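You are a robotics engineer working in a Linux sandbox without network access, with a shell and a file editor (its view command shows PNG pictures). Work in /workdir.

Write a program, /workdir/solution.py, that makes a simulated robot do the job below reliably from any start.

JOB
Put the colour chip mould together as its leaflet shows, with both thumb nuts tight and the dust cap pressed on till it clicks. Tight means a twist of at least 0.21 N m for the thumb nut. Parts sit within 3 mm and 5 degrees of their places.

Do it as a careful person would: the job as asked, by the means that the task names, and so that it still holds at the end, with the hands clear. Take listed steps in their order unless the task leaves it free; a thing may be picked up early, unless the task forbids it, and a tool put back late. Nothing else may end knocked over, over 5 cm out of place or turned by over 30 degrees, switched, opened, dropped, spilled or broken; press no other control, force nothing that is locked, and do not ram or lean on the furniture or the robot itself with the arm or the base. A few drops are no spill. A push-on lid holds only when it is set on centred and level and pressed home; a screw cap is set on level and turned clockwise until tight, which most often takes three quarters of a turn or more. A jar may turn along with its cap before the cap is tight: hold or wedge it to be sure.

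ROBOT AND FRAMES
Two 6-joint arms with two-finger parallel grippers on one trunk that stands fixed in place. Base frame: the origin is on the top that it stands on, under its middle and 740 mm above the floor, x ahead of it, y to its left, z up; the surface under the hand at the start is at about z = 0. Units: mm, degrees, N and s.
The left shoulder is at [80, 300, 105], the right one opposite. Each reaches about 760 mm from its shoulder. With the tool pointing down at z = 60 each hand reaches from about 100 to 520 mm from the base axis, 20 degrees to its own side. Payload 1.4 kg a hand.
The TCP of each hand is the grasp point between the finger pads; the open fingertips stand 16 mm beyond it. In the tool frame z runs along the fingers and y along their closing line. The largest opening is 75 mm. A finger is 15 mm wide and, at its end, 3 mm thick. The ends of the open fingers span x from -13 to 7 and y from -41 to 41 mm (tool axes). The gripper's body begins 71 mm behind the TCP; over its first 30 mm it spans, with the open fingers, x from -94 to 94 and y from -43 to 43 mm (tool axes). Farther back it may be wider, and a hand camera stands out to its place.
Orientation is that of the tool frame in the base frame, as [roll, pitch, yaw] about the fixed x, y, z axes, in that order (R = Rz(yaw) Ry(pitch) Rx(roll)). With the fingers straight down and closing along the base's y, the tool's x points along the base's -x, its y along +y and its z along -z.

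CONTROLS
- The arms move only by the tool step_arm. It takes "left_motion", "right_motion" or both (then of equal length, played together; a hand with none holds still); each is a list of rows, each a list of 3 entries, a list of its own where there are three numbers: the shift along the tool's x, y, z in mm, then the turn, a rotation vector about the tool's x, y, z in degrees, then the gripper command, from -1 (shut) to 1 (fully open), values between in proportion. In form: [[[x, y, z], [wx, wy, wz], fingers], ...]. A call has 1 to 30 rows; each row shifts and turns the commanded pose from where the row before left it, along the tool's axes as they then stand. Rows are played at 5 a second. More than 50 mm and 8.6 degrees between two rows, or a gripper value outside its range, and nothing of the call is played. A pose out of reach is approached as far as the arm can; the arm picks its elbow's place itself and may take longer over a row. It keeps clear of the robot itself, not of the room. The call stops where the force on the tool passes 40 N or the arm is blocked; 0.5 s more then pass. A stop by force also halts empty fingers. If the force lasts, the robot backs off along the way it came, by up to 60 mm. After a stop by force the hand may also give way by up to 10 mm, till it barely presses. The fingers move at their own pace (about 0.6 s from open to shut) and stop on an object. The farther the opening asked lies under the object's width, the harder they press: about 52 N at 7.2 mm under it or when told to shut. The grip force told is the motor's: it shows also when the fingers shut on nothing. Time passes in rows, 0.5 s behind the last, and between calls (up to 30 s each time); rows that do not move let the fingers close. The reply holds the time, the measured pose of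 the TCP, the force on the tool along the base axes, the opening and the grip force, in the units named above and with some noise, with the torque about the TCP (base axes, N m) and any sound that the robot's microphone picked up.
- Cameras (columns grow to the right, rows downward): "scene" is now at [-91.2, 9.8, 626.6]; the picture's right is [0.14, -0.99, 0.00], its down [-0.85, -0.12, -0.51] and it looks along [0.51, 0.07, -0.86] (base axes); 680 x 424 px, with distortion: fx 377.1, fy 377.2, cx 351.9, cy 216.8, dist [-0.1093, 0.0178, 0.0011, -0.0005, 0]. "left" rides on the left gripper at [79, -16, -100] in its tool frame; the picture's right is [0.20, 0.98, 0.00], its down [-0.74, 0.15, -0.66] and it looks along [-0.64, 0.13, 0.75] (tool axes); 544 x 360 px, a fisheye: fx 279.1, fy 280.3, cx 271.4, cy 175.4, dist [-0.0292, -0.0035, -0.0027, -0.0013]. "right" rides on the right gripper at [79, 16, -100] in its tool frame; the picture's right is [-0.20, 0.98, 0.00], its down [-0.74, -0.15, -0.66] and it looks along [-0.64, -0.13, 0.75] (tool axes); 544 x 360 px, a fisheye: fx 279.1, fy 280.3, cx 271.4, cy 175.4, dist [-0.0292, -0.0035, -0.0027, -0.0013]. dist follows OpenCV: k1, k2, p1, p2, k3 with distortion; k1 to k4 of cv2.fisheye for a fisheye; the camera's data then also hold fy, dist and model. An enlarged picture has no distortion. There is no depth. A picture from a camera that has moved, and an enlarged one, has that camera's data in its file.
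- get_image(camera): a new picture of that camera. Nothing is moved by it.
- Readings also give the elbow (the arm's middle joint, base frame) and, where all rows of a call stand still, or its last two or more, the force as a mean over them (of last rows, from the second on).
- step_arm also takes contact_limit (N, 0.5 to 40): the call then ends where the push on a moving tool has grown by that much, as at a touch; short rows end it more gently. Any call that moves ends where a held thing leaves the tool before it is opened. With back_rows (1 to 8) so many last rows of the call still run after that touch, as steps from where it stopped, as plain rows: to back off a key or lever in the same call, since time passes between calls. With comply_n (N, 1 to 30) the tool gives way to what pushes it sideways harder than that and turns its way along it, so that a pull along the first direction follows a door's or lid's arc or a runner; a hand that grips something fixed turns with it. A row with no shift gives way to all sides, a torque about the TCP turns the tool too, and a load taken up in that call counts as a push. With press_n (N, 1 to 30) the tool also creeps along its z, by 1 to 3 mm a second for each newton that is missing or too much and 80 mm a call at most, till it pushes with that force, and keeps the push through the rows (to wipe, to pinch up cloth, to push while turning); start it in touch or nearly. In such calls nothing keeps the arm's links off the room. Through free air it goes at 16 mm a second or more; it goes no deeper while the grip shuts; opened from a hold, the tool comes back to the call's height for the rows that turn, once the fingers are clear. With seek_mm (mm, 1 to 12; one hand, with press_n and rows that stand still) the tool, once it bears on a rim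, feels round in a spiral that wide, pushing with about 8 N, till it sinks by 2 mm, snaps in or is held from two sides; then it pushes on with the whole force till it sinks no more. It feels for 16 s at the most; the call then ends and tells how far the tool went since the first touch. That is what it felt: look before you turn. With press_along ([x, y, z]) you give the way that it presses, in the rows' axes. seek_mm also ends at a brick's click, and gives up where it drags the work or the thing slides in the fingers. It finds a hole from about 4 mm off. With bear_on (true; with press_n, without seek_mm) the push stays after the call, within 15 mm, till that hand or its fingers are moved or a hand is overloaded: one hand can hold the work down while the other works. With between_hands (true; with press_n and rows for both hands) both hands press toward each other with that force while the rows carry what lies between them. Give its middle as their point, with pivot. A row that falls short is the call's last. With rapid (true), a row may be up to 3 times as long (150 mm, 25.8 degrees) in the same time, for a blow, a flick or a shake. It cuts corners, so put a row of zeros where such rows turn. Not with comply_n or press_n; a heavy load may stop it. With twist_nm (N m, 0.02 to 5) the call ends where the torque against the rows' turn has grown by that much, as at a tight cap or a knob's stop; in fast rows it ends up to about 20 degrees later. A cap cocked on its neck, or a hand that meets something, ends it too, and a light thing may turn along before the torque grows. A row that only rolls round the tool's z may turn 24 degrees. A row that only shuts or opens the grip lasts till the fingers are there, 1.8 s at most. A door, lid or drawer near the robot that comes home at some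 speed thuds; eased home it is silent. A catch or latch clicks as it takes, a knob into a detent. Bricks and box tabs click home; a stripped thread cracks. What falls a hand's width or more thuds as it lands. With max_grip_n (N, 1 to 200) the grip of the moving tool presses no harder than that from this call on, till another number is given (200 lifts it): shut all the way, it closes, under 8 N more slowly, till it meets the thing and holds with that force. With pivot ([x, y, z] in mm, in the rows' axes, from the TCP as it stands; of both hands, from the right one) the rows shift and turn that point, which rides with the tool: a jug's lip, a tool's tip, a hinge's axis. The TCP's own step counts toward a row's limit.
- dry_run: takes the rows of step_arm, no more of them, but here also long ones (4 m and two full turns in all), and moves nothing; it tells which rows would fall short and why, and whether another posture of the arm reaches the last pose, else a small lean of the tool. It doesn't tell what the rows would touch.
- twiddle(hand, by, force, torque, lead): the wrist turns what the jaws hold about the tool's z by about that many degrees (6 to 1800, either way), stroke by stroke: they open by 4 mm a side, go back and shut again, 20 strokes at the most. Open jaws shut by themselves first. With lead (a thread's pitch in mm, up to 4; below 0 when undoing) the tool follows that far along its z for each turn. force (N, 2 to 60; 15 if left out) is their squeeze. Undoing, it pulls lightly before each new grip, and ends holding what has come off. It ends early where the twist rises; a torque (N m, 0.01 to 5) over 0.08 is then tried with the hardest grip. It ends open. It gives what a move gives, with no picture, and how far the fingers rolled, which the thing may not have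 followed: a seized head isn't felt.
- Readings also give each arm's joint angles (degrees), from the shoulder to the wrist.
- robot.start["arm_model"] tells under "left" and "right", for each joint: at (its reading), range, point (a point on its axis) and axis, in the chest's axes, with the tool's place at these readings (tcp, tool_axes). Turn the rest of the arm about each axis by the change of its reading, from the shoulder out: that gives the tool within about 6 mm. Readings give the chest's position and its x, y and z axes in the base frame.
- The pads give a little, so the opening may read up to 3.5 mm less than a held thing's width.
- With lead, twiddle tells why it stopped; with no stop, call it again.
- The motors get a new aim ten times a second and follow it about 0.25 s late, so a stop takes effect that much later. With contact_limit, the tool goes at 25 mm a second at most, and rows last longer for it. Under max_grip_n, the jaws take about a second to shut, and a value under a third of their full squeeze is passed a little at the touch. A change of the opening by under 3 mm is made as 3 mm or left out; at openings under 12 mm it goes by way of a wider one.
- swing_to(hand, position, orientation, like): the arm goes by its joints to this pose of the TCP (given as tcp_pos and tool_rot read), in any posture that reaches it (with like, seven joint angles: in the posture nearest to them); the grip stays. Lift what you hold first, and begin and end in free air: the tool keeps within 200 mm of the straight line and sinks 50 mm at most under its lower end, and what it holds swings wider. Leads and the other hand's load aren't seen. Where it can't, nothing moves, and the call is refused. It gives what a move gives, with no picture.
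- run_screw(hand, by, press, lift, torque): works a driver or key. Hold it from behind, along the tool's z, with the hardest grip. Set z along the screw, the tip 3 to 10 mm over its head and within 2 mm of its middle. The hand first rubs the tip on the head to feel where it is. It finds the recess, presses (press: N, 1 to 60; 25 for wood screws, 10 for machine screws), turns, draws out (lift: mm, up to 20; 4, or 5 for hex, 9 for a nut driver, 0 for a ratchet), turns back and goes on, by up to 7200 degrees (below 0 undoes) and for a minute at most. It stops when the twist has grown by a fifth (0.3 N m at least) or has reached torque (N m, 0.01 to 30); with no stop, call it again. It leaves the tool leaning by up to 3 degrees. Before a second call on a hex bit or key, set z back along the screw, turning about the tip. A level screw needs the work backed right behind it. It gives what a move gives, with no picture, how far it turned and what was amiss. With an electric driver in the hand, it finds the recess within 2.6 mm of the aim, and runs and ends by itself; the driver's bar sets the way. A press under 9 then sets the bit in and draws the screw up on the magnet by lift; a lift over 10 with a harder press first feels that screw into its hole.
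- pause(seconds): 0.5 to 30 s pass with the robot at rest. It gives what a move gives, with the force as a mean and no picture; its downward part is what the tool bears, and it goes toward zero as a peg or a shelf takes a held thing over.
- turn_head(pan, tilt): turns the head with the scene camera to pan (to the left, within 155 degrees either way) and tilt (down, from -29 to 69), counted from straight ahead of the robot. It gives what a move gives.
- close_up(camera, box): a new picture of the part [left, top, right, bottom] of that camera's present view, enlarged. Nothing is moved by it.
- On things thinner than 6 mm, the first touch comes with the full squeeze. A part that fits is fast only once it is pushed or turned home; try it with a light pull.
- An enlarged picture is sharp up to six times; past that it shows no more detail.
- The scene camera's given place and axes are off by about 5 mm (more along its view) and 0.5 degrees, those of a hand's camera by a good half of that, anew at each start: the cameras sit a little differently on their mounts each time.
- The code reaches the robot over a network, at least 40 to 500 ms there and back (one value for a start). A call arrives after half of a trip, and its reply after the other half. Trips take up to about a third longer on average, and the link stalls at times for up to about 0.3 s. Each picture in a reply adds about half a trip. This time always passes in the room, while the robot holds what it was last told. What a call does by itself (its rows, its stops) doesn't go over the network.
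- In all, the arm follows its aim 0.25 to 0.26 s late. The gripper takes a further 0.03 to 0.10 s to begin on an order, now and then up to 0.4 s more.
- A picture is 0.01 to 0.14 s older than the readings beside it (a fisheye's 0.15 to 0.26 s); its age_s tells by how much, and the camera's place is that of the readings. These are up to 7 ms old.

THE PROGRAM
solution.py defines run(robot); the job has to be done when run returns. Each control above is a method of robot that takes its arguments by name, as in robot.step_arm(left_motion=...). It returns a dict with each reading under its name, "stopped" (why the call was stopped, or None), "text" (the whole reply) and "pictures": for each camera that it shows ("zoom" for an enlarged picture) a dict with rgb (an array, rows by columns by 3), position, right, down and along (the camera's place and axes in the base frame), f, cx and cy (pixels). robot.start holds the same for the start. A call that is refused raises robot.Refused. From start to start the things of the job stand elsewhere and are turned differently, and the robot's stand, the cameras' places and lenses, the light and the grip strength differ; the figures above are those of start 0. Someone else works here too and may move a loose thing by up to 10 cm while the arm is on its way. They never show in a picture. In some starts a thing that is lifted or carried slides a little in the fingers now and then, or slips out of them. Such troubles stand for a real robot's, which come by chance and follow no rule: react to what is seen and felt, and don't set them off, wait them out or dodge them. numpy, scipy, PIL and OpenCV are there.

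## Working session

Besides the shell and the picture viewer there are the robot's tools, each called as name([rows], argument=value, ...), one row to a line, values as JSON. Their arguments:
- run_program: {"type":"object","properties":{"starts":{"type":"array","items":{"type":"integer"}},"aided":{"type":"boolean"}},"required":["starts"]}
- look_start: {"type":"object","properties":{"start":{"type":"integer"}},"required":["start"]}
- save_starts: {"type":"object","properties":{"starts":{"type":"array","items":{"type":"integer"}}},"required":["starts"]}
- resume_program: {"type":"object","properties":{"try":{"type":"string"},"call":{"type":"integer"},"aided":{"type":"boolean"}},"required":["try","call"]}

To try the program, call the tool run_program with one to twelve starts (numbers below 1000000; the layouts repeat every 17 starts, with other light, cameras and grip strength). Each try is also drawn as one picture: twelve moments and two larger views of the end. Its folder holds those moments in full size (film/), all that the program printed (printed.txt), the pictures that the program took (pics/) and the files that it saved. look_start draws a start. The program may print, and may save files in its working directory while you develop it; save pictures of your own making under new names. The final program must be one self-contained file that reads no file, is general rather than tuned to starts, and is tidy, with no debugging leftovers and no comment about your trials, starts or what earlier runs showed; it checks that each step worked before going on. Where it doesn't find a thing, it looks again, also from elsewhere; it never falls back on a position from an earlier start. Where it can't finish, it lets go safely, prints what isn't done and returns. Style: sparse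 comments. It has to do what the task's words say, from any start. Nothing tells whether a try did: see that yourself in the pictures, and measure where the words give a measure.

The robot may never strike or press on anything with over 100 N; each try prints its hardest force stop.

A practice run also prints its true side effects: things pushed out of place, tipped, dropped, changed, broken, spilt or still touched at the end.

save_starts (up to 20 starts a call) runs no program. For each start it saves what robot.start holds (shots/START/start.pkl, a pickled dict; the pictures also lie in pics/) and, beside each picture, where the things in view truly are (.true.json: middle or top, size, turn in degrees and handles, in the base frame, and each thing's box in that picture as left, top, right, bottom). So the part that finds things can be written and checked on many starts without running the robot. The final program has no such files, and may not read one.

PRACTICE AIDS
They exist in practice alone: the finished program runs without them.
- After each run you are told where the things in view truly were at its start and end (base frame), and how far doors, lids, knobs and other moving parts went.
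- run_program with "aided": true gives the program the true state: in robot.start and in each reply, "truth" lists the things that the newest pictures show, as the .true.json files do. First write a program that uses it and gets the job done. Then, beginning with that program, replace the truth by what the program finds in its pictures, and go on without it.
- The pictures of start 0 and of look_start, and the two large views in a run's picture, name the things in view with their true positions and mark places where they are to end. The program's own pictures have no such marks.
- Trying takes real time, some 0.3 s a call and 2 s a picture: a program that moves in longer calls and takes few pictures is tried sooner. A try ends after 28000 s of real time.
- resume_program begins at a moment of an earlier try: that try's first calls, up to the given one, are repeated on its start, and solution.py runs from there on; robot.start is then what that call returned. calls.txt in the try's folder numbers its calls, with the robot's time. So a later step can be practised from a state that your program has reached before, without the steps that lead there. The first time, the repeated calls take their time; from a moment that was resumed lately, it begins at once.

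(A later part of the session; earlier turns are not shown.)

```bash
cd /workdir && cat src/c_vision.py src/d_belief.py
```

```text
# ---------------------------------------------------------------- seeing

def camera_pose(data):
    axes = np.column_stack([data['right'], data['down'], data['along']])
    return pose(data['position'], Rotation.from_matrix(axes).as_matrix())


def to_pixels(lens, X):
    """Pixels of points that are given in the camera's frame."""
    x = X[:, :2] / np.maximum(X[:, 2:], 1.0)
    k = lens.get('dist')
    if k is not None:
        r = norm(x, axis=1, keepdims=True) + 1e-9
        if lens.get('model') == 'fisheye':
            t = np.arctan(r)
            x = x / r * t * (1 + k[0] * t ** 2 + k[1] * t ** 4 + k[2] * t ** 6 + k[3] * t ** 8)
        else:
            r = np.minimum(r, 1.6)
            x = x * (1 + k[0] * r ** 2 + k[1] * r ** 4)
    return x * (lens['f'], lens.get('fy', lens['f'])) + (lens['cx'], lens['cy'])


class View:
    """A picture, its camera, and the (shape, pose) pairs that may hide things in it."""

    def __init__(self, data, camera, blockers=()):
        self.lens, self.camera, self.blockers = data, camera, list(blockers)
        self.eye = camera.eye(camera.belief.x, data)
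        self.rgb = np.asarray(data['rgb'], np.float32)
        self.size = np.array(self.rgb.shape[1::-1])
        self.tone = cv2.GaussianBlur(np.sqrt(self.rgb + 12) * 20, (0, 0), 0.8)
        self.grain = max(0.5, float(np.median(norm(np.diff(self.tone, axis=1), axis=2))))
        self.maps = {}

    def pixels(self, X):
        return to_pixels(self.lens, apply(inv(self.eye), np.atleast_2d(X)))

    def inside(self, uv, border=3):
        return ((uv > border) & (uv < self.size - 1 - border)).all(-1)

    def scale(self, point):
        """Pixels to a mm at that point."""
        return self.lens['f'] / max(apply(inv(self.eye), point)[2], 1.0)

    def hidden(self, X):
        hidden = np.zeros(len(X), bool)
        for shape, T in self.blockers:
            back = inv(T)
            hidden |= shape.hides(apply(back, self.eye[:3, 3]), apply(back, X), 0.4)
        return hidden

    def outline(self, shape, T):
        rows = shape.outline(apply(inv(T), self.eye[:3, 3]))
        X = apply(T, rows[:, :3])
        return rows[self.inside(self.pixels(X)) & ~self.hidden(X)]

    def trace(self, rows, T):
        """Pixels, normals and weights of outline rows; edges seen end-on count less."""
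        uv = self.pixels(apply(T, rows[:, :3]))
        along = self.pixels(apply(T, rows[:, :3] + 0.1 * rows[:, 3:6])) - uv
        weight = rows[:, 6] * np.minimum(1, norm(along, axis=1) / (0.1 * self.scale(T[:3, 3])))
        return uv, unit(along)[:, ::-1] * (1, -1), weight

    def crossings(self, uv, normal, reach):
        """Offsets along each normal and how clear an edge peaks there (0 to 1)."""
        d = np.arange(-reach - 2, reach + 2.01, 0.5)
        profile = 0
        for t in (-2, -1, 0, 1, 2):
            at = (uv + t * normal[:, ::-1] * (1, -1))[:, None] + d[:, None] * normal[:, None]
            profile = profile + cv2.remap(self.tone, at.astype(np.float32), None, cv2.INTER_LINEAR,
                                          borderMode=cv2.BORDER_REPLICATE)
        slope = norm(profile[:, 3:] - profile[:, :-3], axis=2) / 7.5
        a, b, c = slope[:, :-2], slope[:, 1:-1], slope[:, 2:]
        offset = d[1:-4] + 0.75 + 0.25 * np.clip((c - a) / (2 * b - a - c + 1e-6), -1, 1)
        return offset, np.where((b >= a) & (b > c), b * b / (b * b + (1.2 + self.grain) ** 2), 0)

    def edge_maps(self, shrink, pad):
        """How clear an edge lies near each pixel, for twelve normals, in a picture shrunk and padded."""
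        if (shrink, pad) not in self.maps:
            small = cv2.resize(self.tone, None, fx=1 / shrink, fy=1 / shrink, interpolation=cv2.INTER_AREA)
            gx, gy = (cv2.Sobel(small, cv2.CV_32F, *d) / 8 for d in ((1, 0), (0, 1)))
            xx, xy, yy = ((a * b).sum(2) for a, b in ((gx, gx), (gx, gy), (gy, gy)))
            maps = []
            for a in np.arange(12) * np.pi / 12:
                across = np.maximum((xx - yy) * np.cos(2 * a) + 2 * xy * np.sin(2 * a) - 0.6 * (xx + yy), 0)
                clear = (across / (across + 0.4 * (2.5 + self.grain) ** 2)).astype(np.float32)
                maps.append(cv2.GaussianBlur(clear, (0, 0), 0.7) - 0.5 * cv2.blur(clear, (9, 9)))
            self.maps[shrink, pad] = np.pad(maps, ((0, 0), (pad, pad + 1), (pad, pad + 1)))
        return self.maps[shrink, pad]


def spread(T, shifts, turns):
    """Covariance of a twist of T from standard deviations along and about the outer axes."""
    R = np.kron(np.eye(2), T[:3, :3])
    return R.T @ np.diag(np.r_[np.broadcast_to(shifts, 3), np.broadcast_to(turns, 3)] ** 2.0) @ R


class Fit:
    """A pose, how much of its outline is borne out (0 to 1), and what the pictures alone say of it."""

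    def __init__(self, T, score=0.0, seen=0.0, info=np.zeros((6, 6)), pull=np.zeros(6)):
        self.T, self.score, self.seen, self.info, self.pull = T, score, seen, info, pull


def refine(shape, T, views, prior, cov, off=1.0):
    """Moves the pose T, whose edges may be off by some mm, till they lie on those of the views."""
    stiffness = np.linalg.inv(cov)
    scale = views[0].scale(T[:3, 3])
    fine = max(0.8, 0.17 * scale)
    for width in (*np.geomspace(max(off * scale, 2 * fine), fine, 7), fine):
        info, pull, found, total = np.zeros((6, 6)), np.zeros(6), 0.0, 0.0
        for view in views:
            rows = view.outline(shape, T)
            if len(rows) < 6:
                continue
            uv, normal, weight = view.trace(rows, T)
            offset, clear = view.crossings(uv, normal, np.ceil(2.5 * width))
            likely = clear * np.exp(-0.5 * (offset / width) ** 2)
            best = np.arange(len(uv)), likely.argmax(1)
            J = np.column_stack([((view.pixels(apply(moved(T, d), rows[:, :3])) - uv) * normal).sum(1)
                                 for d in 0.01 * np.eye(6)]) / 0.01
            w = weight * likely[best] * min(1, 40 / weight.sum()) / (0.5 * width) ** 2
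            info += J.T @ (J * w[:, None])
            pull += J.T @ (w * offset[best])
            found += weight @ likely[best]
            total += weight.sum()
        if not total:
            return Fit(T)
        step = np.linalg.solve(info + stiffness, pull + stiffness @ twist_to(T, prior))
        T = moved(T, step)
    return Fit(T, found / total, total * shape.step, info, pull - info @ step)


def slide(shape, T, view, reach, count=3, grid=1.0):
    """The best (score, pose) pairs when the shape is slid up to reach mm across the view."""
    rows = view.outline(shape, T)
    if len(rows) < 6:
        return []
    rows = rows[::1 + len(rows) // 200]
    scale = view.scale(T[:3, 3])
    shrink = int(np.clip(round(scale * grid), 1, 10))
    uv, normal, weight = view.trace(rows, T)
    n = 4 * int(np.ceil(reach * scale / shrink / 4))
    maps = view.edge_maps(shrink, n)
    bins = np.round(np.arctan2(normal[:, 1], normal[:, 0]) * 12 / np.pi).astype(int) % 12
    score = np.zeros((2 * n + 1, 2 * n + 1), np.float32)
    for (u, v), b, w in zip(np.round((uv + 0.5) / shrink - 0.5).astype(int), bins, weight / weight.sum()):
        score += w * maps[b, v:v + 2 * n + 1, u:u + 2 * n + 1]
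    peaks = np.argwhere(score >= cv2.dilate(score, np.ones((5, 5))))
    peaks = peaks[np.argsort(-score[tuple(peaks.T)])[:count]]
    return [(score[v, u], pose(view.eye[:3, :3] @ np.array([u - n, v - n, 0]) * shrink / scale) @ T)
            for v, u in peaks]


def grid_for(kind):
    return float(np.clip(kind.radius / 14, 0.8, 2.0))


def search(kind, guesses, view, reach, tries=8):
    """The best fit of a part that lies about as in one of the guesses, up to reach mm from it."""
    grid = grid_for(kind)
    hits = sorted((hit for T in guesses for hit in slide(kind.shape, T, view, reach, 2, grid)),
                  key=lambda hit: -hit[0])

    def polished(T, off):
        cov = spread(T, 4, 10)
        cov[5, 5] *= 0.01 if kind.turned else 1
        return refine(kind.shape, T, [view], T, cov, off)

    def merit(fit):
        return fit.score + 0.04 * (fit.T[2, 2] > 0.8)

    best = max((polished(T, 1.2 * grid) for _, T in hits[:tries]), key=merit, default=Fit(guesses[0]))
    return max([best, *(polished(best.T @ spin(*flip), 0.5) for flip in 180 * np.eye(3))], key=merit)


# ---------------------------------------------------------------- what is known

class Belief:
    """One Kalman filter over the errors of arms and cameras and the poses of things."""

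    def __init__(self):
        self.x, self.P = np.zeros(0), np.zeros((0, 0))
        self.things = []

    def add(self, mean, deviation):
        slots = len(self.x) + np.arange(len(mean))
        self.x, self.P = np.r_[self.x, mean], np.pad(self.P, (0, len(mean)))
        self.P[slots, slots] = np.square(deviation)
        return slots

    def fade(self, slots, keep, fresh):
        """Keeps that share of what is known of the slots and adds a fresh covariance."""
        self.x[slots] *= keep
        self.P[slots] *= np.reshape(keep, (-1, 1))
        self.P[:, slots] *= keep
        self.P[np.ix_(slots, slots)] += fresh

    def expect(self, thing, view):
        """Where the thing should appear, the Jacobian of that pose and its covariance."""
        camera = view.camera
        T = thing.T
        back = inv(camera.eye(self.x, view.lens)) @ T
        H = np.zeros((6, len(self.x)))
        for i in {*thing.slots, *camera.lens_slots}:
            x = self.x.copy()
            x[i] += 0.01
            H[:, i] = twist_to(back, inv(camera.eye(x, view.lens)) @ thing.pose(x)) / 0.01
        return T, H, H @ self.P @ H.T + 1e-4 * np.eye(6)

    def match(self, thing, view):
        """The best fit of a thing near where it is expected."""
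        T, _, S = self.expect(thing, view)
        kind, shape = thing.kind, thing.shape
        draws = np.random.default_rng(0).multivariate_normal(np.zeros(6), S, 40)
        across = np.std(draws[:, :3] @ T[:3, :3].T @ view.eye[:3, :2], 0).max()
        wobble = np.radians(draws[:, 3:].std(0).max()) * norm(shape.edges[:, :3], axis=1).max()
        guesses = [T] + [moved(T, d) for d in draws[:int(3 * wobble ** 2)]]
        hits = [hit for G in guesses for hit in slide(shape, G, view, 3 * across + 1, 2, grid_for(kind))]
        hits = sorted(hits, key=lambda hit: -hit[0])[:4]

        def surprise(fit):
            off = twist_to(T, fit.T)
            return off @ np.linalg.solve(S, off)

        off = np.clip(wobble, 0.7, 2.5)
        fits = [refine(shape, G, [view], T, S, off) for G in (T, *(hit[1] for hit in hits))]
        fit = max(fits, key=lambda fit: fit.score - 0.003 * surprise(fit))
        fit.surprise = surprise(fit)
        return fit

    def learn(self, thing, view, fit):
        T, H, S = self.expect(thing, view)
        floor = spread(inv(view.eye) @ T, (0.12, 0.12, 0.004 * norm(T[:3, 3] - view.eye[:3, 3])), 0.15)
        gain = self.P @ H.T @ np.linalg.inv(np.eye(6) + fit.info @ (S + floor))
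        self.x += gain @ (fit.info @ twist_to(T, fit.T) + fit.pull)
        self.P -= gain @ fit.info @ H @ self.P
        self.P = (self.P + self.P.T) / 2
        for other in self.things:
            other.local = moved(other.local, self.x[other.own])
            self.x[other.own] = 0
        view.eye = view.camera.eye(self.x, view.lens)


class Thing:
    """Something with an uncertain pose, either in the room or riding on a hand or another thing."""

    def __init__(self, belief, kind, T, cov):
        self.belief, self.kind, self.shape = belief, kind, kind.shape
        self.own = belief.add(np.zeros(6), 0)
        self.put(T, cov)
        belief.things.append(self)

    def put(self, T, cov, parent=None):
        self.parent = parent
        self.local = inv(parent.T) @ T if parent else T
        self.belief.fade(self.own, 0, cov)

    def loosen(self, shifts, turns):
        self.belief.fade(self.own, 1, spread(self.T, shifts, turns))

    def pose(self, x):
        T = moved(self.local, x[self.own])
        return self.parent.pose(x) @ T if self.parent else T

    @property
    def T(self):
        return self.pose(self.belief.x)

    @property
    def slots(self):
        return [*self.own, *(self.parent.slots if self.parent else ())]


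class Head:
    """The scene camera."""

    def __init__(self, robot, belief):
        self.robot, self.belief = robot, belief
        self.lens_slots = belief.add(np.zeros(6), [4, 4, 8, 0.45, 0.45, 0.45])
        self.lens = robot.start['pictures']['scene']

    def eye(self, x, lens):
        return moved(camera_pose(lens), x[self.lens_slots])

    def face(self, point):
        self.robot.turn_head(pan=float(np.degrees(np.arctan2(point[1], point[0] + 65))), tilt=60)
        self.lens = self.robot.get_image(camera='scene')['pictures']['scene']

    def look(self, points, blockers=()):
        size = np.array(self.lens['rgb'].shape[1::-1])
        uv = np.clip(View(self.lens, self).pixels(points), 0, size)
        half = np.maximum(np.ptp(uv, axis=0), size / 6) / 2
        middle = np.clip((uv.min(0) + uv.max(0)) / 2, half, size - half)
        reply = self.robot.close_up(camera='scene', box=[int(v) for v in (*(middle - half), *(middle + half))])
        return View(reply['pictures']['zoom'], self, blockers)
```

```bash
cd /workdir && cat src/e_arm.py src/f_plan.py
```

```text
# ---------------------------------------------------------------- the arms

class Chain:
    """Kinematics of one arm, from the robot's own model of it."""

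    def __init__(self, model, chest):
        real = norm(model['axis'], axis=1) > 0.5
        self.at, self.range, self.point, self.axis = (np.array(model[key], float)[real]
                                                      for key in ('at', 'range', 'point', 'axis'))
        self.point, self.axis = self.point + chest, unit(self.axis)
        self.home = pose(np.add(model['tcp'], chest),
                         Rotation.from_matrix(np.transpose(model['tool_axes'])).as_matrix())
        wrist = self.point[5] + self.axis[5] * ((self.point[4] - self.point[5]) @ self.axis[5])
        self.wrist = apply(inv(self.home), wrist)
        self.links = norm(np.diff([*self.point[1:4], wrist], axis=0), axis=1)
        self.offset = norm((self.point[1] - self.point[0])[:2])
        at = self.angles(self.home)
        self.sign = np.sign(np.diag([self.angles(self.tool(self.at + d)) - at for d in np.eye(6)]))
        self.zero = self.at - self.sign * at
        self.range[2, 0] = self.zero[2] + 22

    def frames(self, q):
        """The tool's pose, a point on each joint and each joint's axis."""
        T, points, axes = np.eye(4), [], []
        for point, axis, by in zip(self.point, self.axis, q - self.at):
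            points.append(apply(T, point))
            axes.append(T[:3, :3] @ axis)
            R = turn(axis * by)
            T = T @ pose(point - R @ point, R)
        return T @ self.home, np.array(points), np.array(axes)

    def tool(self, q):
        return self.frames(q)[0]

    def angles(self, T):
        upper, fore, hand = self.links
        x, z = T[..., :3, 0], T[..., :3, 2]
        W = T[..., :3, 3] + T[..., :3, :3] @ self.wrist - (*self.point[0, :2], self.point[1, 2])
        out = unit(W * (1, 1, 0))
        pitch = np.arctan2((z * out).sum(-1), z[..., 2]) % (2 * np.pi)
        r = (W * out).sum(-1) - self.offset - hand * np.sin(pitch)
        h = W[..., 2] - hand * np.cos(pitch)
        c = (r * r + h * h - upper ** 2 - fore ** 2) / (2 * upper * fore)
        elbow = np.where(c < 1, np.arccos(np.clip(c, -1, 1)), 1 - c)
        shoulder = np.arctan2(r, h) - np.arctan2(fore * np.sin(elbow), upper + fore * np.cos(elbow))
        ahead = out * np.cos(pitch)[..., None] - UP * np.sin(pitch)[..., None]
        return np.degrees(np.stack([
            np.arctan2(W[..., 1], W[..., 0]), shoulder, elbow, pitch - shoulder - elbow,
            np.arcsin(np.clip((z * np.cross(UP, out)).sum(-1), -1, 1)),
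            np.arctan2((np.cross(ahead, x) * z).sum(-1), (ahead * x).sum(-1))], -1))

    def joints(self, T):
        return self.zero + self.sign * self.angles(T)

    def slack(self, q):
        return np.minimum(q - self.range[:, 0], self.range[:, 1] - q).min(-1)

    def burden(self, q):
        """Rough torque of the arm's own weight on each joint, N m."""
        T, points, axes = self.frames(q)
        middles = np.array([points[1:3].mean(0), points[2:4].mean(0), points[4], apply(T, (-35, 0, -110))])
        weights = np.array([13, 10, 7, 9]) * (np.arange(6)[:, None] <= (1, 2, 4, 5))
        levers = (weights[:, :, None] * (middles - points[:, None])).sum(1) / 1000
        return (np.cross(levers, -UP) * axes).sum(1)


class Arm:
    """An arm with its camera. T is where the tool truly is; read and aim are in the motors' terms."""
    PLAY = 0.15

    def __init__(self, robot, name, belief):
        self.robot, self.name, self.belief = robot, name, belief
        self.side = 1 if name == 'left' else -1
        self.chain = Chain(robot.start['arm_model'][name], robot.start['chest position'])
        self.offsets = belief.add(np.zeros(6), 1.5)
        self.play = belief.add(np.zeros(6), self.PLAY)
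        self.give = belief.add([0, 0.03, 0, 0.7, 0.6, 0.6], [0, 0.08, 0.12, 0.4, 0.4, 0.8])
        self.base = belief.add(np.zeros(6), [9, 3, 3, 0.5, 0.7, 0.1])
        self.slots = [*self.offsets, *self.play, *self.give, *self.base]
        self.mount = belief.add(np.zeros(6), [3, 3, 3, 0.35, 0.35, 0.35])
        self.lens_slots = [*self.slots, *self.mount]
        self.q, self.load = None, None
        self.note(robot.start)
        self.aim, self.lag, self.fingers = self.read, np.zeros(3), 1.0
        self.lens = robot.start['pictures'][name]
        self.seat = inv(self.read) @ camera_pose(self.lens)

    def note(self, reply):
        position, rot, self.opening = (reply[f'{self.name}_{key}'] for key in ('tcp_pos', 'tool_rot', 'opening'))
        self.reply = reply
        self.stand(pose(position, Rotation.from_euler('xyz', rot, degrees=True).as_matrix()))

    def stand(self, read):
        before = self.q
        self.read, self.q = read, self.chain.joints(read)
        self.torques = self.chain.burden(self.q)
        self.rest = inv(self.chain.tool(self.q)) @ self.read
        if before is not None:
            keep = np.exp(-np.abs(self.q - before) / 8)
            self.belief.fade(self.play, keep, np.diag(self.PLAY ** 2 * (1 - keep ** 2)))

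    def footing(self, x):
        foot = pose(self.chain.point[0])
        return moved(foot, x[self.base]) @ inv(foot)

    def bend(self, x, torques):
        return x[self.offsets] + x[self.play] + x[self.give] * torques

    def pose(self, x):
        return self.footing(x) @ self.chain.tool(self.q + self.bend(x, self.torques)) @ self.rest

    @property
    def T(self):
        return self.pose(self.belief.x)

    @property
    def shape(self):
        return hand_shape(round(self.opening), self.side)

    def eye(self, x, lens=None):
        return moved(self.pose(x) @ self.seat, x[self.mount])

    def joints(self, T):
        """About the joint readings at which the tool truly stands at T; takes arrays of poses too."""
        x = self.belief.x
        return self.chain.joints(inv(self.footing(x)) @ T) - x[self.offsets]

    def tool(self, q):
        x = self.belief.x
        return self.footing(x) @ self.chain.tool(q + x[self.offsets])

    def reading(self, T):
        """What the motors read when the tool truly stands at T."""
        x = self.belief.x
        bare = inv(self.footing(x)) @ T
        q = self.chain.joints(bare)
        rest = inv(self.chain.tool(q)) @ bare
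        return self.chain.tool(q - self.bend(x, self.chain.burden(q - x[self.offsets]))) @ rest

    def follow(self, aims, step=25.0, still=1):
        """Plays rows through these aims; raises Failed if the arm is stopped."""
        rows, marks, at = [], [], self.aim
        for aim in aims:
            way, start = twist_to(at, aim), at
            n = int(max(norm(way[:3]) / step, norm(way[3:]) / 8)) + 1
            for i in range(1, n + 1):
                to = moved(start, way * i / n)
                rows.append([*twist_to(at, to).reshape(2, 3).tolist(), self.fingers])
                marks.append(at := to)
        rows += [[[0, 0, 0], [0, 0, 0], self.fingers]] * still
        marks += [at] * still
        for i in range(0, len(rows), 30):
            self.note(self.robot.step_arm(**{self.name + '_motion': rows[i:i + 30]}))
            if self.reply['stopped']:
                self.aim = min([self.aim, *marks[i:i + 30]], key=lambda T: norm(twist_to(T, self.read)))
                self.aim = pose(self.read[:3, 3], self.aim[:3, :3])
                raise Failed(f'the {self.name} arm was stopped: {self.reply["stopped"]}')
            self.aim = marks[i:i + 30][-1]

    def trace(self, poses, step=25.0, still=1):
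        self.follow([pose(self.lag) @ self.reading(T) for T in poses], step, still)

    def go(self, T, within=1.0, tries=4, step=15.0):
        """Goes straight to T through free air and makes up for sag and friction."""
        for _ in range(tries):
            self.trace([T], step)
            miss = self.reading(T)[:3, 3] - self.read[:3, 3]
            if norm(miss * (1, 1, 0.4)) < within:
                break
            self.lag = self.lag + 0.7 * miss

    def grip(self, opening, squeeze=None):
        self.fingers = float(np.clip(opening / 37.5 - 1, -1, 1))
        options = {'max_grip_n': squeeze} if squeeze else {}
        self.note(self.robot.step_arm(**{self.name + '_motion': [[[0, 0, 0], [0, 0, 0], self.fingers]] * 2},
                                      **options))

    def look(self, points):
        """An enlarged picture that holds these points, as far as the camera sees them."""
        size = np.array(self.lens['rgb'].shape[1::-1])
        uv = np.clip(to_pixels(self.lens, apply(inv(self.eye(self.belief.x)), points)), 0, size)
        half = np.clip(np.ptp(uv, axis=0).max() / 2 + 12, 46, 165)
        middle = np.clip((uv.min(0) + uv.max(0)) / 2, half, size - half)
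        reply = self.robot.close_up(camera=self.name, box=[int(v) for v in (*(middle - half), *(middle + half))])
        self.stand(camera_pose(reply['pictures']['zoom']) @ inv(self.seat))
        return View(reply['pictures']['zoom'], self)


# ---------------------------------------------------------------- planning

class Move:
    """One pick and place: the tool stands at part.T @ take, then at goal @ leave."""

    def __init__(self, arm, take, width, opening, goal, leave, seat, cost):
        self.arm, self.take, self.width, self.opening = arm, take, width, opening
        self.goal, self.leave, self.seat, self.cost = goal, leave, seat, cost


class Planner:
    """Finds the cheapest chain of grips that brings a part to a seat, by way of free spots if need be."""
    HOVER = 45.0
    REGRIP = 14.0

    def __init__(self, arms, room):
        self.arms, self.room = arms, room

    def clearance(self, shape, T, limit, apart=()):
        for thing in self.room():
            if thing not in apart:
                limit = gap(shape, T, thing.shape, thing.T, limit)
        return limit

    def rough_costs(self, arm, tools, floor):
        """What reach, lean and nearness to the floor cost at these tool poses."""
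        q = arm.joints(tools)
        slack = np.minimum(arm.chain.slack(q), arm.chain.slack(arm.joints(raised(tools, self.HOVER))) + 2)
        over = (tools[:, 2, :3] @ hand_shape(10, arm.side).points.T).min(1) + tools[:, 2, 3] - floor
        wrist = (tools[:, :3, 3] + tools[:, :3, :3] @ arm.chain.wrist)[:, :2]
        foot = arm.chain.point[0, :2]
        along = np.clip(((wrist - foot) @ -foot) / ((wrist - foot) ** 2).sum(1), 0, 1)
        clear = ((norm(foot + along[:, None] * (wrist - foot), axis=1) > 85) & (norm(wrist - foot, axis=1) > 130)
                 & (norm(wrist - foot * (1, -1), axis=1) > 170) & (slack > 3) & (over > 0.6))
        lean = np.degrees(np.arccos(np.clip(-tools[:, 2, 2], -1, 1)))
        cost = (lean / 25) ** 2 + 25 / np.maximum(slack, 3) + 2.5 / np.maximum(over, 0.6)
        return np.where(clear, cost + 6 * np.abs(tools[:, 2, 1]) + 0.004 * np.abs(q[:, 5]), np.inf)

    def room_cost(self, arm, tool, width, part):
        """What the things around cost at this tool pose, and the opening that fits between them."""
        best = np.inf, 0
        for spare, extra in ((12, 0), (7, 1.5), (4.5, 4)):
            opening = min(75, round(width + spare))
            hand = hand_shape(opening, arm.side)
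            if extra < best[0] and self.clearance(hand, tool, 1, [part]) > 0.4:
                near = 6 - self.clearance(hand, raised(tool, 5), 6, [part])
                best = min(best, (extra + near ** 2 / 3, opening))
        return best

    def plan(self, part, seats, rests, lean):
        """The first move toward a seat. seats and rests are poses; lean limits the tool's lean at a seat."""
        kind = part.kind
        states = np.array([part.T, *seats, *rests])
        is_seat = (np.arange(len(states)) > 0) & (np.arange(len(states)) <= len(seats))
        poses = states[:, None] @ kind.alike
        down = -poses[..., 2, :3] @ kind.grips[:, :3, 2].T
        level = np.abs(poses[..., 2, :3] @ kind.grips[:, :3, 1].T)
        least = np.cos(np.radians(np.where(is_seat, lean, 62)))[:, None, None]
        s, a, g = np.nonzero((down > least) & (level < (0.14 if kind.turned else 0.6)))
        tools = poses[s, a] @ kind.grips[g]
        floors = np.array([kind.bottom(T) for T in states])
        count = len(kind.grips)
        cost = np.full((*poses.shape[:2], 2 * count), np.inf)
        for i, arm in enumerate(self.arms):
            change = np.minimum(0.02 * np.abs(arm.joints(tools) - arm.q).max(1), 2) * (s == 0)
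            cost[s, a, i * count + g] = (self.rough_costs(arm, tools, floors[s]) + kind.flaws[g] / 2 + change
                                         + 25 * (1 - down[s, a, g]) * is_seat[s])
        table, openings = cost.min(1), {}
        for _ in range(2500):
            route, total = self.cheapest(table, is_seat)
            steps = [(s, cost[s, :, w].argmin(), w) for s, w in route]
            fresh = [step for step in steps if step not in openings]
            if not fresh:
                break
            for s, a, w in fresh:
                extra, openings[s, a, w] = self.room_cost(self.arms[w // count], poses[s, a] @ kind.grips[w % count],
                                                          kind.widths[w % count], part)
                cost[s, a, w] += extra
                table[s, w] = cost[s, :, w].min()
        if fresh or not steps:
            raise Failed(f'no grip brings the {kind.name} to its place')
        (_, a, w), (s, b, _) = steps[:2]
        grip = kind.grips[w % count]
        return Move(self.arms[w // count], kind.alike[a] @ grip, kind.widths[w % count],
                    [openings[step] for step in steps[:2]], states[s], kind.alike[b] @ grip,
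                    s - 1 if is_seat[s] else None, total)

    def cheapest(self, table, is_seat):
        """The cheapest route from state 0 as (state, way of gripping) pairs, and its cost."""
        to_go, rounds = np.where(is_seat, 0, np.inf), []
        for _ in range(4):
            ends = table + to_go[:, None]
            ends[0] = np.inf
            end = ends.argmin(0)
            costs = table + ends.min(0) + self.REGRIP
            way = costs.argmin(1)
            to_go = np.where(is_seat, 0, costs.min(1))
            rounds.append((way, end))
        route, state = [], 0
        while np.isfinite(to_go[0]) and not is_seat[state]:
            way, end = rounds.pop()
            route += [(state, way[state]), (end[way[state]], way[state])]
            state = route[-1][0]
        return route, to_go[0]

    def path(self, arm, goal, least_lift=0):
        """Legs of tool poses to the goal, with the arm tipped back at the shoulder as far as is needed."""
        load = arm.load

        def room(T):
            free = self.clearance(arm.shape, T, 18, [load])
            return self.clearance(load.shape, T @ load.local, free, [load]) if load else free

        start, end = arm.joints(arm.T), arm.joints(goal)
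        need = min(room(arm.T), room(goal)) - 1
        for lift in (0, 4, 8, 12, 17, 23, 30):
            back = lift * np.eye(6)[1]
            stops = [start, start - back, end - back, end] if lift else [start, end]
            legs = [self.leg(arm, a, b) for a, b in zip(stops, stops[1:])]
            if lift >= least_lift and all(room(T) >= need for leg in legs for T in leg):
                break
        return legs

    @staticmethod
    def leg(arm, a, b):
        far = norm(np.diff([arm.tool(q)[:3, 3] for q in np.linspace(a, b, 5)], axis=0), axis=1).sum()
        n = int(max(far / 18, np.abs(b - a).max() / 4.5)) + 2
        return [arm.tool(a + (b - a) * (1 - np.cos(np.pi * i / n)) / 2) for i in range(1, n + 1)]
```

```bash
cd /workdir && cat src/g_look.py src/h_job.py z_truth.py z_debug.py build.sh show.py
```

```text
# ---------------------------------------------------------------- finding things

class Lost(Failed):
    """A part is not where it was believed to be."""

    def __init__(self, part):
        super().__init__(f'the {part.kind.name} is not where it was')
        self.part = part


class Lookout:
    """Knows the things in the room and finds them."""

    def __init__(self, robot):
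        self.robot, self.belief = robot, Belief()
        self.head = Head(robot, self.belief)
        self.arms = [Arm(robot, name, self.belief) for name in ('left', 'right')]
        self.things = []
        self.board = self.bolster = None
        self.add(STAND, np.eye(4), 0, 0)

    def add(self, kind, T, shifts, turns):
        self.things.append(Thing(self.belief, kind, T, spread(T, shifts, turns)))
        return self.things[-1]

    def room(self):
        return self.things

    def loose(self, kind):
        return [thing for thing in self.things if thing.kind is kind and not thing.parent]

    @staticmethod
    def outline(thing, margin=0.0):
        points = thing.shape.points
        return apply(thing.T, corners(points.min(0) - margin, points.max(0) + margin))

    def screen(self, view, thing):
        """Notes in the view what may hide this thing."""
        hands = [arm for arm in self.arms if arm is view.camera and thing.kind is not FINGERS]
        view.blockers = [(other.shape, other.T) for other in hands + self.things[1:] if other is not thing]

    def observe(self, thing, view, least=0.55):
        """Fits the thing where it is expected and learns from it if the picture bears it out."""
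        self.screen(view, thing)
        fit = self.belief.match(thing, view)
        good = fit.score > least and fit.surprise < 40
        if good:
            self.belief.learn(thing, view, fit)
        return good

    def settle(self, part, T, eye, doubt):
        """Takes the part to be at T, but resting on what lies under it."""
        kind = part.kind
        if kind.turned:
            T = max(T @ kind.alike[::24], key=lambda T: T[2, 2])
            T = pose(T[:3, 3]) @ spin(z=np.degrees(np.arctan2(T[1, 2], T[0, 2]))) @ spin(y=angle(T[:3, 2], UP))
        up = max([*T[:3, :3].T, *-T[:3, :3].T], key=lambda v: v[2])
        flat = angle(up, UP) < 4
        if flat:
            T = pose(T[:3, 3], swing(up, UP) @ T[:3, :3])
        levels = [0.0] + [apply(thing.T, solid.points)[:, 2].max() for thing in self.things[1:] if thing is not part
                          for solid in thing.shape.solids
                          if solid.distance(apply(inv(thing.T), T[:3, 3] - np.outer(range(0, 40, 3), UP))).min() < 1]
        sunk = min((level - kind.bottom(T) for level in levels), key=abs)
        if abs(sunk) < 5:
            ray = T[:3, 3] - eye
            T = pose(ray * sunk / ray[2]) @ T
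        sure = flat and abs(sunk) < 5
        cov = spread(T, (doubt, doubt, 0.4 if sure else 2), (0.4, 0.4, 4) if sure else 4)
        part.put(T, cov)

    def inspect(self, arm, part):
        """Finds from close by how a loose part lies."""
        kind, at = part.kind, part.T[:3, 3]
        view = arm.look(at + corners([-kind.radius - 12] * 3, [kind.radius + 12] * 3) * (1, 1, 0.4))
        self.screen(view, part)
        guesses = [part.T] + ([] if kind is PLATE else [pose(at) @ attitude for attitude in kind.attitudes])
        fit = search(kind, guesses, view, 20)
        if fit.score < 0.55:
            raise Lost(part)
        self.settle(part, fit.T, view.eye[:3, 3], 4)
        if not self.observe(part, view):
            raise Lost(part)

    def free_spots(self, part):
        """A few places on the board that lie well clear of everything."""
        probe = Shape(1.0, [block((-1, -1, 0), (1, 1, 1))])
        grid = [apply(self.board.T, (x, y, 15)) for x in range(-105, 106, 30) for y in range(-270, 271, 30)]
        others = [thing for thing in self.things[1:] if thing is not part]
        shapes = [(Shape(1.0, thing.shape.solids[thing is self.board:]), thing.T) for thing in others]
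        free = np.array([min(gap(probe, pose(p), shape, T, 70) for shape, T in shapes) for p in grid])
        merit = np.where(free > part.kind.radius + 12, free - 0.1 * norm(grid - self.bolster.T[:3, 3], axis=1), -np.inf)
        spots = []
        while len(spots) < 5 and np.isfinite(merit.max()):
            spots.append(grid[merit.argmax()][:2])
            merit[norm(np.array(grid)[:, :2] - spots[-1], axis=1) < 80] = -np.inf
        return spots


# ---------------------------------------------------------------- the job

class Seat:
    """A place for a part on a host. The part begins to go in when it is depth mm above that place."""

    def __init__(self, host, local, depth):
        self.host, self.local, self.depth = host, local, depth

    @property
    def T(self):
        return self.host.T @ self.local


class Job(Lookout):
    def __init__(self, robot):
        super().__init__(robot)
        self.planner = Planner(self.arms, self.room)
        self.parked = set()

    # moving about

    def travel(self, arm, goal, least_lift=0):
        self.parked.discard(arm)
        for leg in self.planner.path(arm, goal, least_lift):
            arm.trace(leg, 45)

    def park(self, arm):
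        if arm not in self.parked:
            aside = np.clip(self.board.T[1, 3] + 200 * arm.side, -300, 300)
            heading = spin(z=np.degrees(np.arcsin(aside / 330)))
            self.travel(arm, shift(60, 300 * arm.side) @ heading @ shift(330, 0, 190) @ spin(y=160), 8)
            self.parked.add(arm)

    def use(self, arm):
        for other in self.arms:
            if other is not arm:
                self.park(other)

    def calibrate(self, arm):
        """Learns the errors of the arm and its camera from the fingers and the bolster."""
        self.use(arm)
        fingers = Thing(self.belief, FINGERS, arm.T, np.zeros((6, 6)))
        fingers.put(arm.T, np.zeros((6, 6)), arm)
        middle = self.bolster.T[:3, 3]
        heading = np.degrees(np.arctan2(*(middle - arm.chain.point[0])[1::-1]))
        for yaw, lean, roll, opening in ((0, 0, 0, 70), (60, 15, -8, 40), (10, -22, 8, 15), (-60, 5, 8, 55)):
            for outward in range(0, 50, 10):
                R = (spin(z=heading) @ spin(y=-outward) @ spin(z=yaw) @ spin(y=180 + lean) @ spin(x=roll))
                T = pose(middle - apply(R, arm.seat[:3, 3] + (230 + outward) * unit(np.array([-0.42, 0, 0.9])))) @ R
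                T = raised(T, max(0, 105 - apply(T, arm.shape.points)[:, 2].min()))
                if arm.chain.slack(arm.joints(T)) > 4 and self.planner.clearance(arm.shape, T, 30) > 20:
                    arm.grip(opening)
                    self.travel(arm, T)
                    view = arm.look(np.r_[self.outline(self.bolster), apply(arm.T, [(0, 0, -25)])])
                    fingers.shape = arm.shape
                    self.observe(fingers, view, 0.45)
                    self.observe(self.bolster, view)
                    break

    # taking and putting

    def rests(self, part):
        """Poses on free spots of the board in which the part may be put down to be gripped anew."""
        kind = part.kind
        faces = kind.faces if part.T[2, 2] < 0.5 and self.upright(part) < 0.5 else kind.faces[:1]
        poses = [spin(z=yaw) @ face for face in faces
                 for yaw in range(0, 1 if kind.turned and face[2, 2] ** 2 > 0.5 else 360, 30)]
        return [shift(x, y, BOARD_TOP - kind.bottom(T)) @ T for x, y in self.free_spots(part) for T in poses]

    @staticmethod
    def upright(part):
        return (part.T @ part.kind.alike)[:, 2, 2].max()

    def plan(self, part, seats):
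        lean = 1 if part.kind in (NUT, CAP) else 16
        return self.planner.plan(part, [seat.T for seat in seats], self.rests(part), lean)

    def take(self, part, seats):
        """Looks at the part from close by, grips it and lifts it."""
        kind, move = part.kind, self.plan(part, seats)
        for _ in range(4):
            arm, hover = move.arm, raised(part.T @ move.take, Planner.HOVER)
            self.use(arm)
            self.travel(arm, hover)
            arm.grip(min(75, move.width + 25))
            self.inspect(arm, part)
            move = self.plan(part, seats)
            off = twist_to(hover, raised(part.T @ move.take, Planner.HOVER))
            if move.arm is arm and norm(off[:3]) < 25 and norm(off[3:]) < 25:
                break
        else:
            raise Failed(f'the {kind.name} does not stay where it was seen')
        arm.grip(move.opening[0])
        arm.go(raised(part.T @ move.take, Planner.HOVER - 10), 3)
        tips = apply(part.T @ move.take, PAD)[2]
        arm.go(raised(part.T @ move.take, apply(part.T, kind.shape.points)[:, 2].max() - tips + 7), 1.5)
        part.loosen((1, 1, 0), (0, 0, 1))
        if not self.observe(part, arm.look(self.outline(part, 4))):
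            raise Lost(part)
        arm.go(raised(part.T @ move.take, 4), 1.0)
        arm.go(part.T @ move.take, 0.8)
        arm.grip(0)
        if abs(arm.opening - move.width + 1.5) > 3.5:
            arm.grip(move.opening[0])
            arm.trace([raised(arm.T, Planner.HOVER)])
            raise Lost(part)
        held, meant = inv(arm.T) @ part.T, inv(move.take)
        closing = meant[1, :3]
        held = pose(held[:3, 3] * (1, 0, 1), swing(held[:3, :3] @ closing, (0, 1, 0)) @ held[:3, :3])
        part.put(arm.T @ held, spread(held, (1.2, 0.3, 1.2), (0.7, 2, 0.7)), arm)
        arm.load = part
        arm.go(raised(arm.T, Planner.HOVER), 3, step=12)
        self.check_load(arm, arm.look(self.outline(part, 6)))
        return move

    def check_load(self, arm, view):
        """Finds how the part now lies in the fingers."""
        part = arm.load
        for slid in (1, 4, 10):
            self.belief.fade(part.own, 1, spread(part.local, (slid, 0.1, slid), (0.2, 2.5 * slid, 0.2)))
            if arm.opening > 3 and self.observe(part, view, 0.5):
                return
        raise Failed(f'the {part.kind.name} is not seen in the hand')

    def tool_for(self, arm, goal, move):
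        """The tool's pose that brings its load to the goal."""
        part = arm.load
        T = goal @ move.leave @ inv(move.take)
        if part.kind.turned:
            R = (goal @ move.leave @ part.local)[:3, :3]
            T = pose(T[:3, 3], swing(R[:, 2], T[:3, 2]) @ R)
        return T @ inv(part.local)

    def release(self, arm, move, host=None):
        part = arm.load
        arm.lag = np.zeros(3)
        arm.trace([raised(arm.T, -1)])
        part.put(part.T, spread(part.T, 1, 2), host)
        arm.load = None
        arm.grip(move.opening[1])
        arm.trace([raised(arm.T, Planner.HOVER + 5)], 8)

    def put_down(self, move):
        arm, part = move.arm, move.arm.load
        self.travel(arm, raised(self.tool_for(arm, move.goal, move), Planner.HOVER - 15))
        self.check_load(arm, arm.look(self.outline(part, 6)))
        T = self.tool_for(arm, move.goal, move)
        arm.go(raised(T, 6), 1.5)
        arm.trace([raised(T, -3)], 2)
        self.release(arm, move)
        part.put(pose(part.T[:3, 3] * (1, 1, 0) + move.goal[:3, 3] * UP, part.T[:3, :3]), spread(part.T, 2, 3))

    def sight(self, arm, seat, wide):
        """Measures the load and its host in one picture."""
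        part, host = arm.load, seat.host
        points = self.outline(host) if wide else apply(seat.T, corners(-part.kind.half - 12, part.kind.half + 12))
        view = arm.look(np.r_[points, self.outline(part, 3)])
        self.check_load(arm, view)
        if wide and not self.find_host(host, view):
            raise Failed(f'the {host.kind.name} is not seen')
        if not wide:
            self.observe(host, view)

    def find_host(self, host, view):
        for shifted in (0.5, 4, 12):
            self.bolster.loosen((shifted, shifted, 0), (0, 0, shifted / 2))
            if self.observe(self.bolster, view) and (host is self.bolster or self.observe(host, view)):
                return True
        return False

    def above(self, arm, T):
        return (arm.T @ arm.load.local)[2, 3] - (T @ arm.load.local)[2, 3]

    def stir(self, arm, T, radius, twist):
        """Circles round T, to let the load find its way in."""
        hold = pose(arm.load.T[:3, 3])
        a = np.linspace(0, 4 * np.pi, 17)
        size = np.sin(a / 4) ** 0.5
        arm.trace([shift(*(radius * k * np.array([np.cos(b), np.sin(b)]))) @ hold
                   @ spin(z=twist * k * np.sin(1.5 * b)) @ inv(hold) @ T for b, k in zip(a, size)])

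    def insert(self, move, seat):
        """Lowers the load into its seat; the soft arm presses with about 0.7 N for each mm that it lags."""
        arm, part, depth = move.arm, move.arm.load, seat.depth
        twist = 0 if part.kind.turned else 150 / part.kind.radius ** 1.2

        def at(height):
            return raised(self.tool_for(arm, seat.T, move), height)

        self.travel(arm, at(depth + 32))
        arm.go(at(depth + 30), 3)
        self.sight(arm, seat, True)
        for attempt in range(5):
            arm.go(at(depth + 7), 1.0, step=8)
            self.sight(arm, seat, False)
            for height in (5, 3.5, 2.5):
                arm.go(at(depth + height), 0.5, 2)
            arm.trace([at(depth - 7)], 2.5)
            for radius in (2, 3.5):
                if self.above(arm, at(depth)) > -3.5:
                    self.stir(arm, at(depth - 7), radius, twist)
            for height in np.arange(depth - 15, -13, -8):
                if self.above(arm, at(max(height + 8, 0))) > 3.5:
                    break
                arm.trace([at(max(height, -6))], 3)
                if self.above(arm, at(max(height, 0))) > 2:
                    self.stir(arm, at(max(height, -6)), 2, twist / 2)
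            if self.above(arm, at(0)) < 2.5:
                return
            arm.trace([at(depth + 10)], 5)
        raise Failed(f'the {part.kind.name} does not go in')

    def install(self, kind, seats):
        """Puts a part of this kind into one of the seats and returns it with that seat."""
        part = min(self.loose(kind), key=lambda part: self.plan(part, seats).cost)
        for _ in range(6):
            move = self.take(part, seats)
            if move.seat is None:
                self.put_down(move)
                continue
            seat = seats[move.seat]
            self.insert(move, seat)
            self.release(move.arm, move, seat.host)
            self.observe(part, move.arm.look(self.outline(part, 25)))
            return part, seat
        raise Failed(f'the {kind.name} is not in its place')

    def fill(self, kind, seats):
        parts = []
        while seats:
            part, seat = self.install(kind, seats)
            seats = [other for other in seats if other is not seat]
            parts.append(part)
        return parts

    def assemble(self):
        self.survey()
        for arm in self.arms:
            self.calibrate(arm)
        bolster, ends = self.bolster, (np.eye(4), spin(z=180))
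        self.fill(RUNNER, [Seat(bolster, shift(z=-1), 14)])
        inserts = self.fill(INSERT, [Seat(bolster, end @ shift(28.6, 0, -1), 26) for end in ends])
        self.fill(CORE_PIN, [Seat(insert, shift(9.3, 11, 13.5), 13) for insert in inserts])
        self.fill(GUIDE_PIN, [Seat(bolster, end @ shift(58, -16, 7), 14) for end in ends])
        self.fill(PLATE, [Seat(bolster, shift(z=19), 34)])


def run(robot):
    try:
        Job(robot).assemble()
    except Failed as trouble:
        print('Not done:', trouble)


# ---- dev only: coarse survey from the truth
def _survey(self):
    th=self.robot.start['truth'];K={k.name:k for k in(RUNNER,INSERT,CORE_PIN,GUIDE_PIN,PLATE,NUT,BUSH,RING,CAP)}
    by=[t for t in th if t['name']=='top plate'][0]['centre'][1]+20
    self.board=self.add(BOARD,shift(315,by),(3,3,0),(0,0,.5));self.add(LEAFLET,shift(497,by,2),0,0)
    for arm in self.arms: self.park(arm)
    th=self.robot.get_image(camera='scene')['truth']
    for t in th:
        T=pose(t['centre'],turn([0,0,t['yaw']])) if 'yaw' in t else None
        if t['name']=='mould bolster':
            self.bolster=self.add(BOLSTER,raised(T,-12),(2,2,.2) if t['tilt']<1 else 4,(.1,.1,1) if t['tilt']<1 else 6)
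        elif t['name'] in K:
            self.add(K[t['name']],T@spin(y=t['tilt'] if K[t['name']].turned else 0),3,5)
Job.survey=_survey


# ---- dev only: logging
import time as _time, pickle as _pickle
_N=[0];_LOG=open('log.txt','w');_T0=_time.time()
np.set_printoptions(suppress=True,linewidth=200,precision=1)
def _p(*a): print('%5.0f'%(_time.time()-_T0),*a,file=_LOG,flush=True)
def _save(view,items,label):
    im=np.clip(view.rgb,0,255).astype(np.uint8)
    for shape,T,col in items:
        rows=view.outline(shape,T)
        if len(rows):
            for u,v in view.pixels(apply(T,rows[:,:3])): im[int(round(v)),int(round(u))]=col
    im=np.ascontiguousarray(im[:,:,::-1]);_N[0]+=1
    cv2.putText(im,'%d %s'%(_N[0],label),(4,18),0,.6,(0,255,255),1);cv2.imwrite('o%03d.jpg'%_N[0],im,[1,92]);return _N[0]
def _wrap(cls,name,after=None,before=None):
    f=getattr(cls,name)
    def g(self,*a,**k):
        if before: before(self,*a,**k)
        r=f(self,*a,**k)
        if after: after(r,self,*a,**k)
        return r
    setattr(cls,name,g)
def _match(fit,self,thing,view):
    T=thing.T;d=twist_to(T,fit.T);R=T[:3,:3]
    n=_save(view,[(thing.shape,T,(255,0,0)),(thing.shape,fit.T,(0,255,0))],'%s %.2f'%(thing.kind.name,fit.score))
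    _p('  o%d %s score %.2f seen %.0f sur %.0f d'%(n,thing.kind.name,fit.score,fit.seen,fit.surprise),R@d[:3],R@d[3:],'at',fit.T[:3,3])
_wrap(Belief,'match',_match)
_search=search
def search(kind,guesses,view,*a,**k):
    fit=_search(kind,guesses,view,*a,**k)
    if isinstance(view.camera,Arm):
        n=_save(view,[(kind.shape,fit.T,(0,255,0))],'search %s %.2f'%(kind.name,fit.score))
        _p('  o%d search %s %.2f'%(n,kind.name,fit.score),fit.T[:3,3],'axis',fit.T[:3,2]*10)
    return fit
def _plan(m,self,part,*a):
    T=part.T@m.take;G=m.goal@m.leave
    _p('plan',part.kind.name,m.arm.name,'cost %.1f'%m.cost,'from',T[:3,3],'z',T[:3,2]*10,'to',G[:3,3],'z',G[:3,2]*10,'seat',m.seat,m.opening)
_wrap(Planner,'plan',_plan)
_wrap(Arm,'grip',lambda r,s,o,*a:_p('  grip',s.name,o,'->',s.opening,s.reply[s.name+'_grasp_force']))
def _go(r,s,T,*a,**k): _p('  go',T[:3,3],'miss',s.T[:3,3]-T[:3,3],turn_of(s.T[:3,:3]@T[:3,:3].T),'lag',s.lag)
_wrap(Arm,'go',_go)
_wrap(Job,'above',lambda r,s,arm,T:_p('  above %.1f'%r,'part at',arm.load.T[:3,3],'off',(arm.T-T)[:2,3],'F',arm.reply[arm.name+'_contact_force']))
_wrap(Job,'stir',before=lambda s,arm,T,r,t:_p('  stir',r))
_wrap(Job,'check_load',lambda r,s,arm,v:_p('  held',arm.load.local[:3,3],'axis',arm.load.local[:3,2]*57.3))
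def _inst(r,s,*a): _p('INSTALLED',r[0].kind.name,twist_to(r[1].T,r[0].T),'clock',s.arms[0].reply['clock'])
_wrap(Job,'install',_inst)
def _note(r,s,reply):
    for line in reply.get('text','').split('\n'):
        if 'sound' in line or 'heard' in line or 'click' in line: _p('  SOUND',line)
    if reply.get('stopped'): _p('  STOPPED',reply['stopped'])
_wrap(Arm,'note',_note)
_wrap(Job,'calibrate',lambda r,s,arm:_p('CAL',arm.name,s.belief.x[arm.lens_slots]))
#!/bin/bash
# usage: build.sh [extra dev files]
cd /workdir; cat src/*.py "$@" > solution.py; python3 -m py_compile solution.py
import sys,glob
from dev import *
d=sorted(glob.glob('runs/%s*'%sys.argv[1]))[-1]
ims=[cv2.imread('%s/o%03d.jpg'%(d,int(n)))[:,:,::-1] for n in sys.argv[2:]]
n=len(ims);cols=min(n,4 if n>6 or n==4 else 3)
montage(ims,'v/a.png',cols,scale=min(1,1700/(cols*max(i.shape[1] for i in ims))))
```

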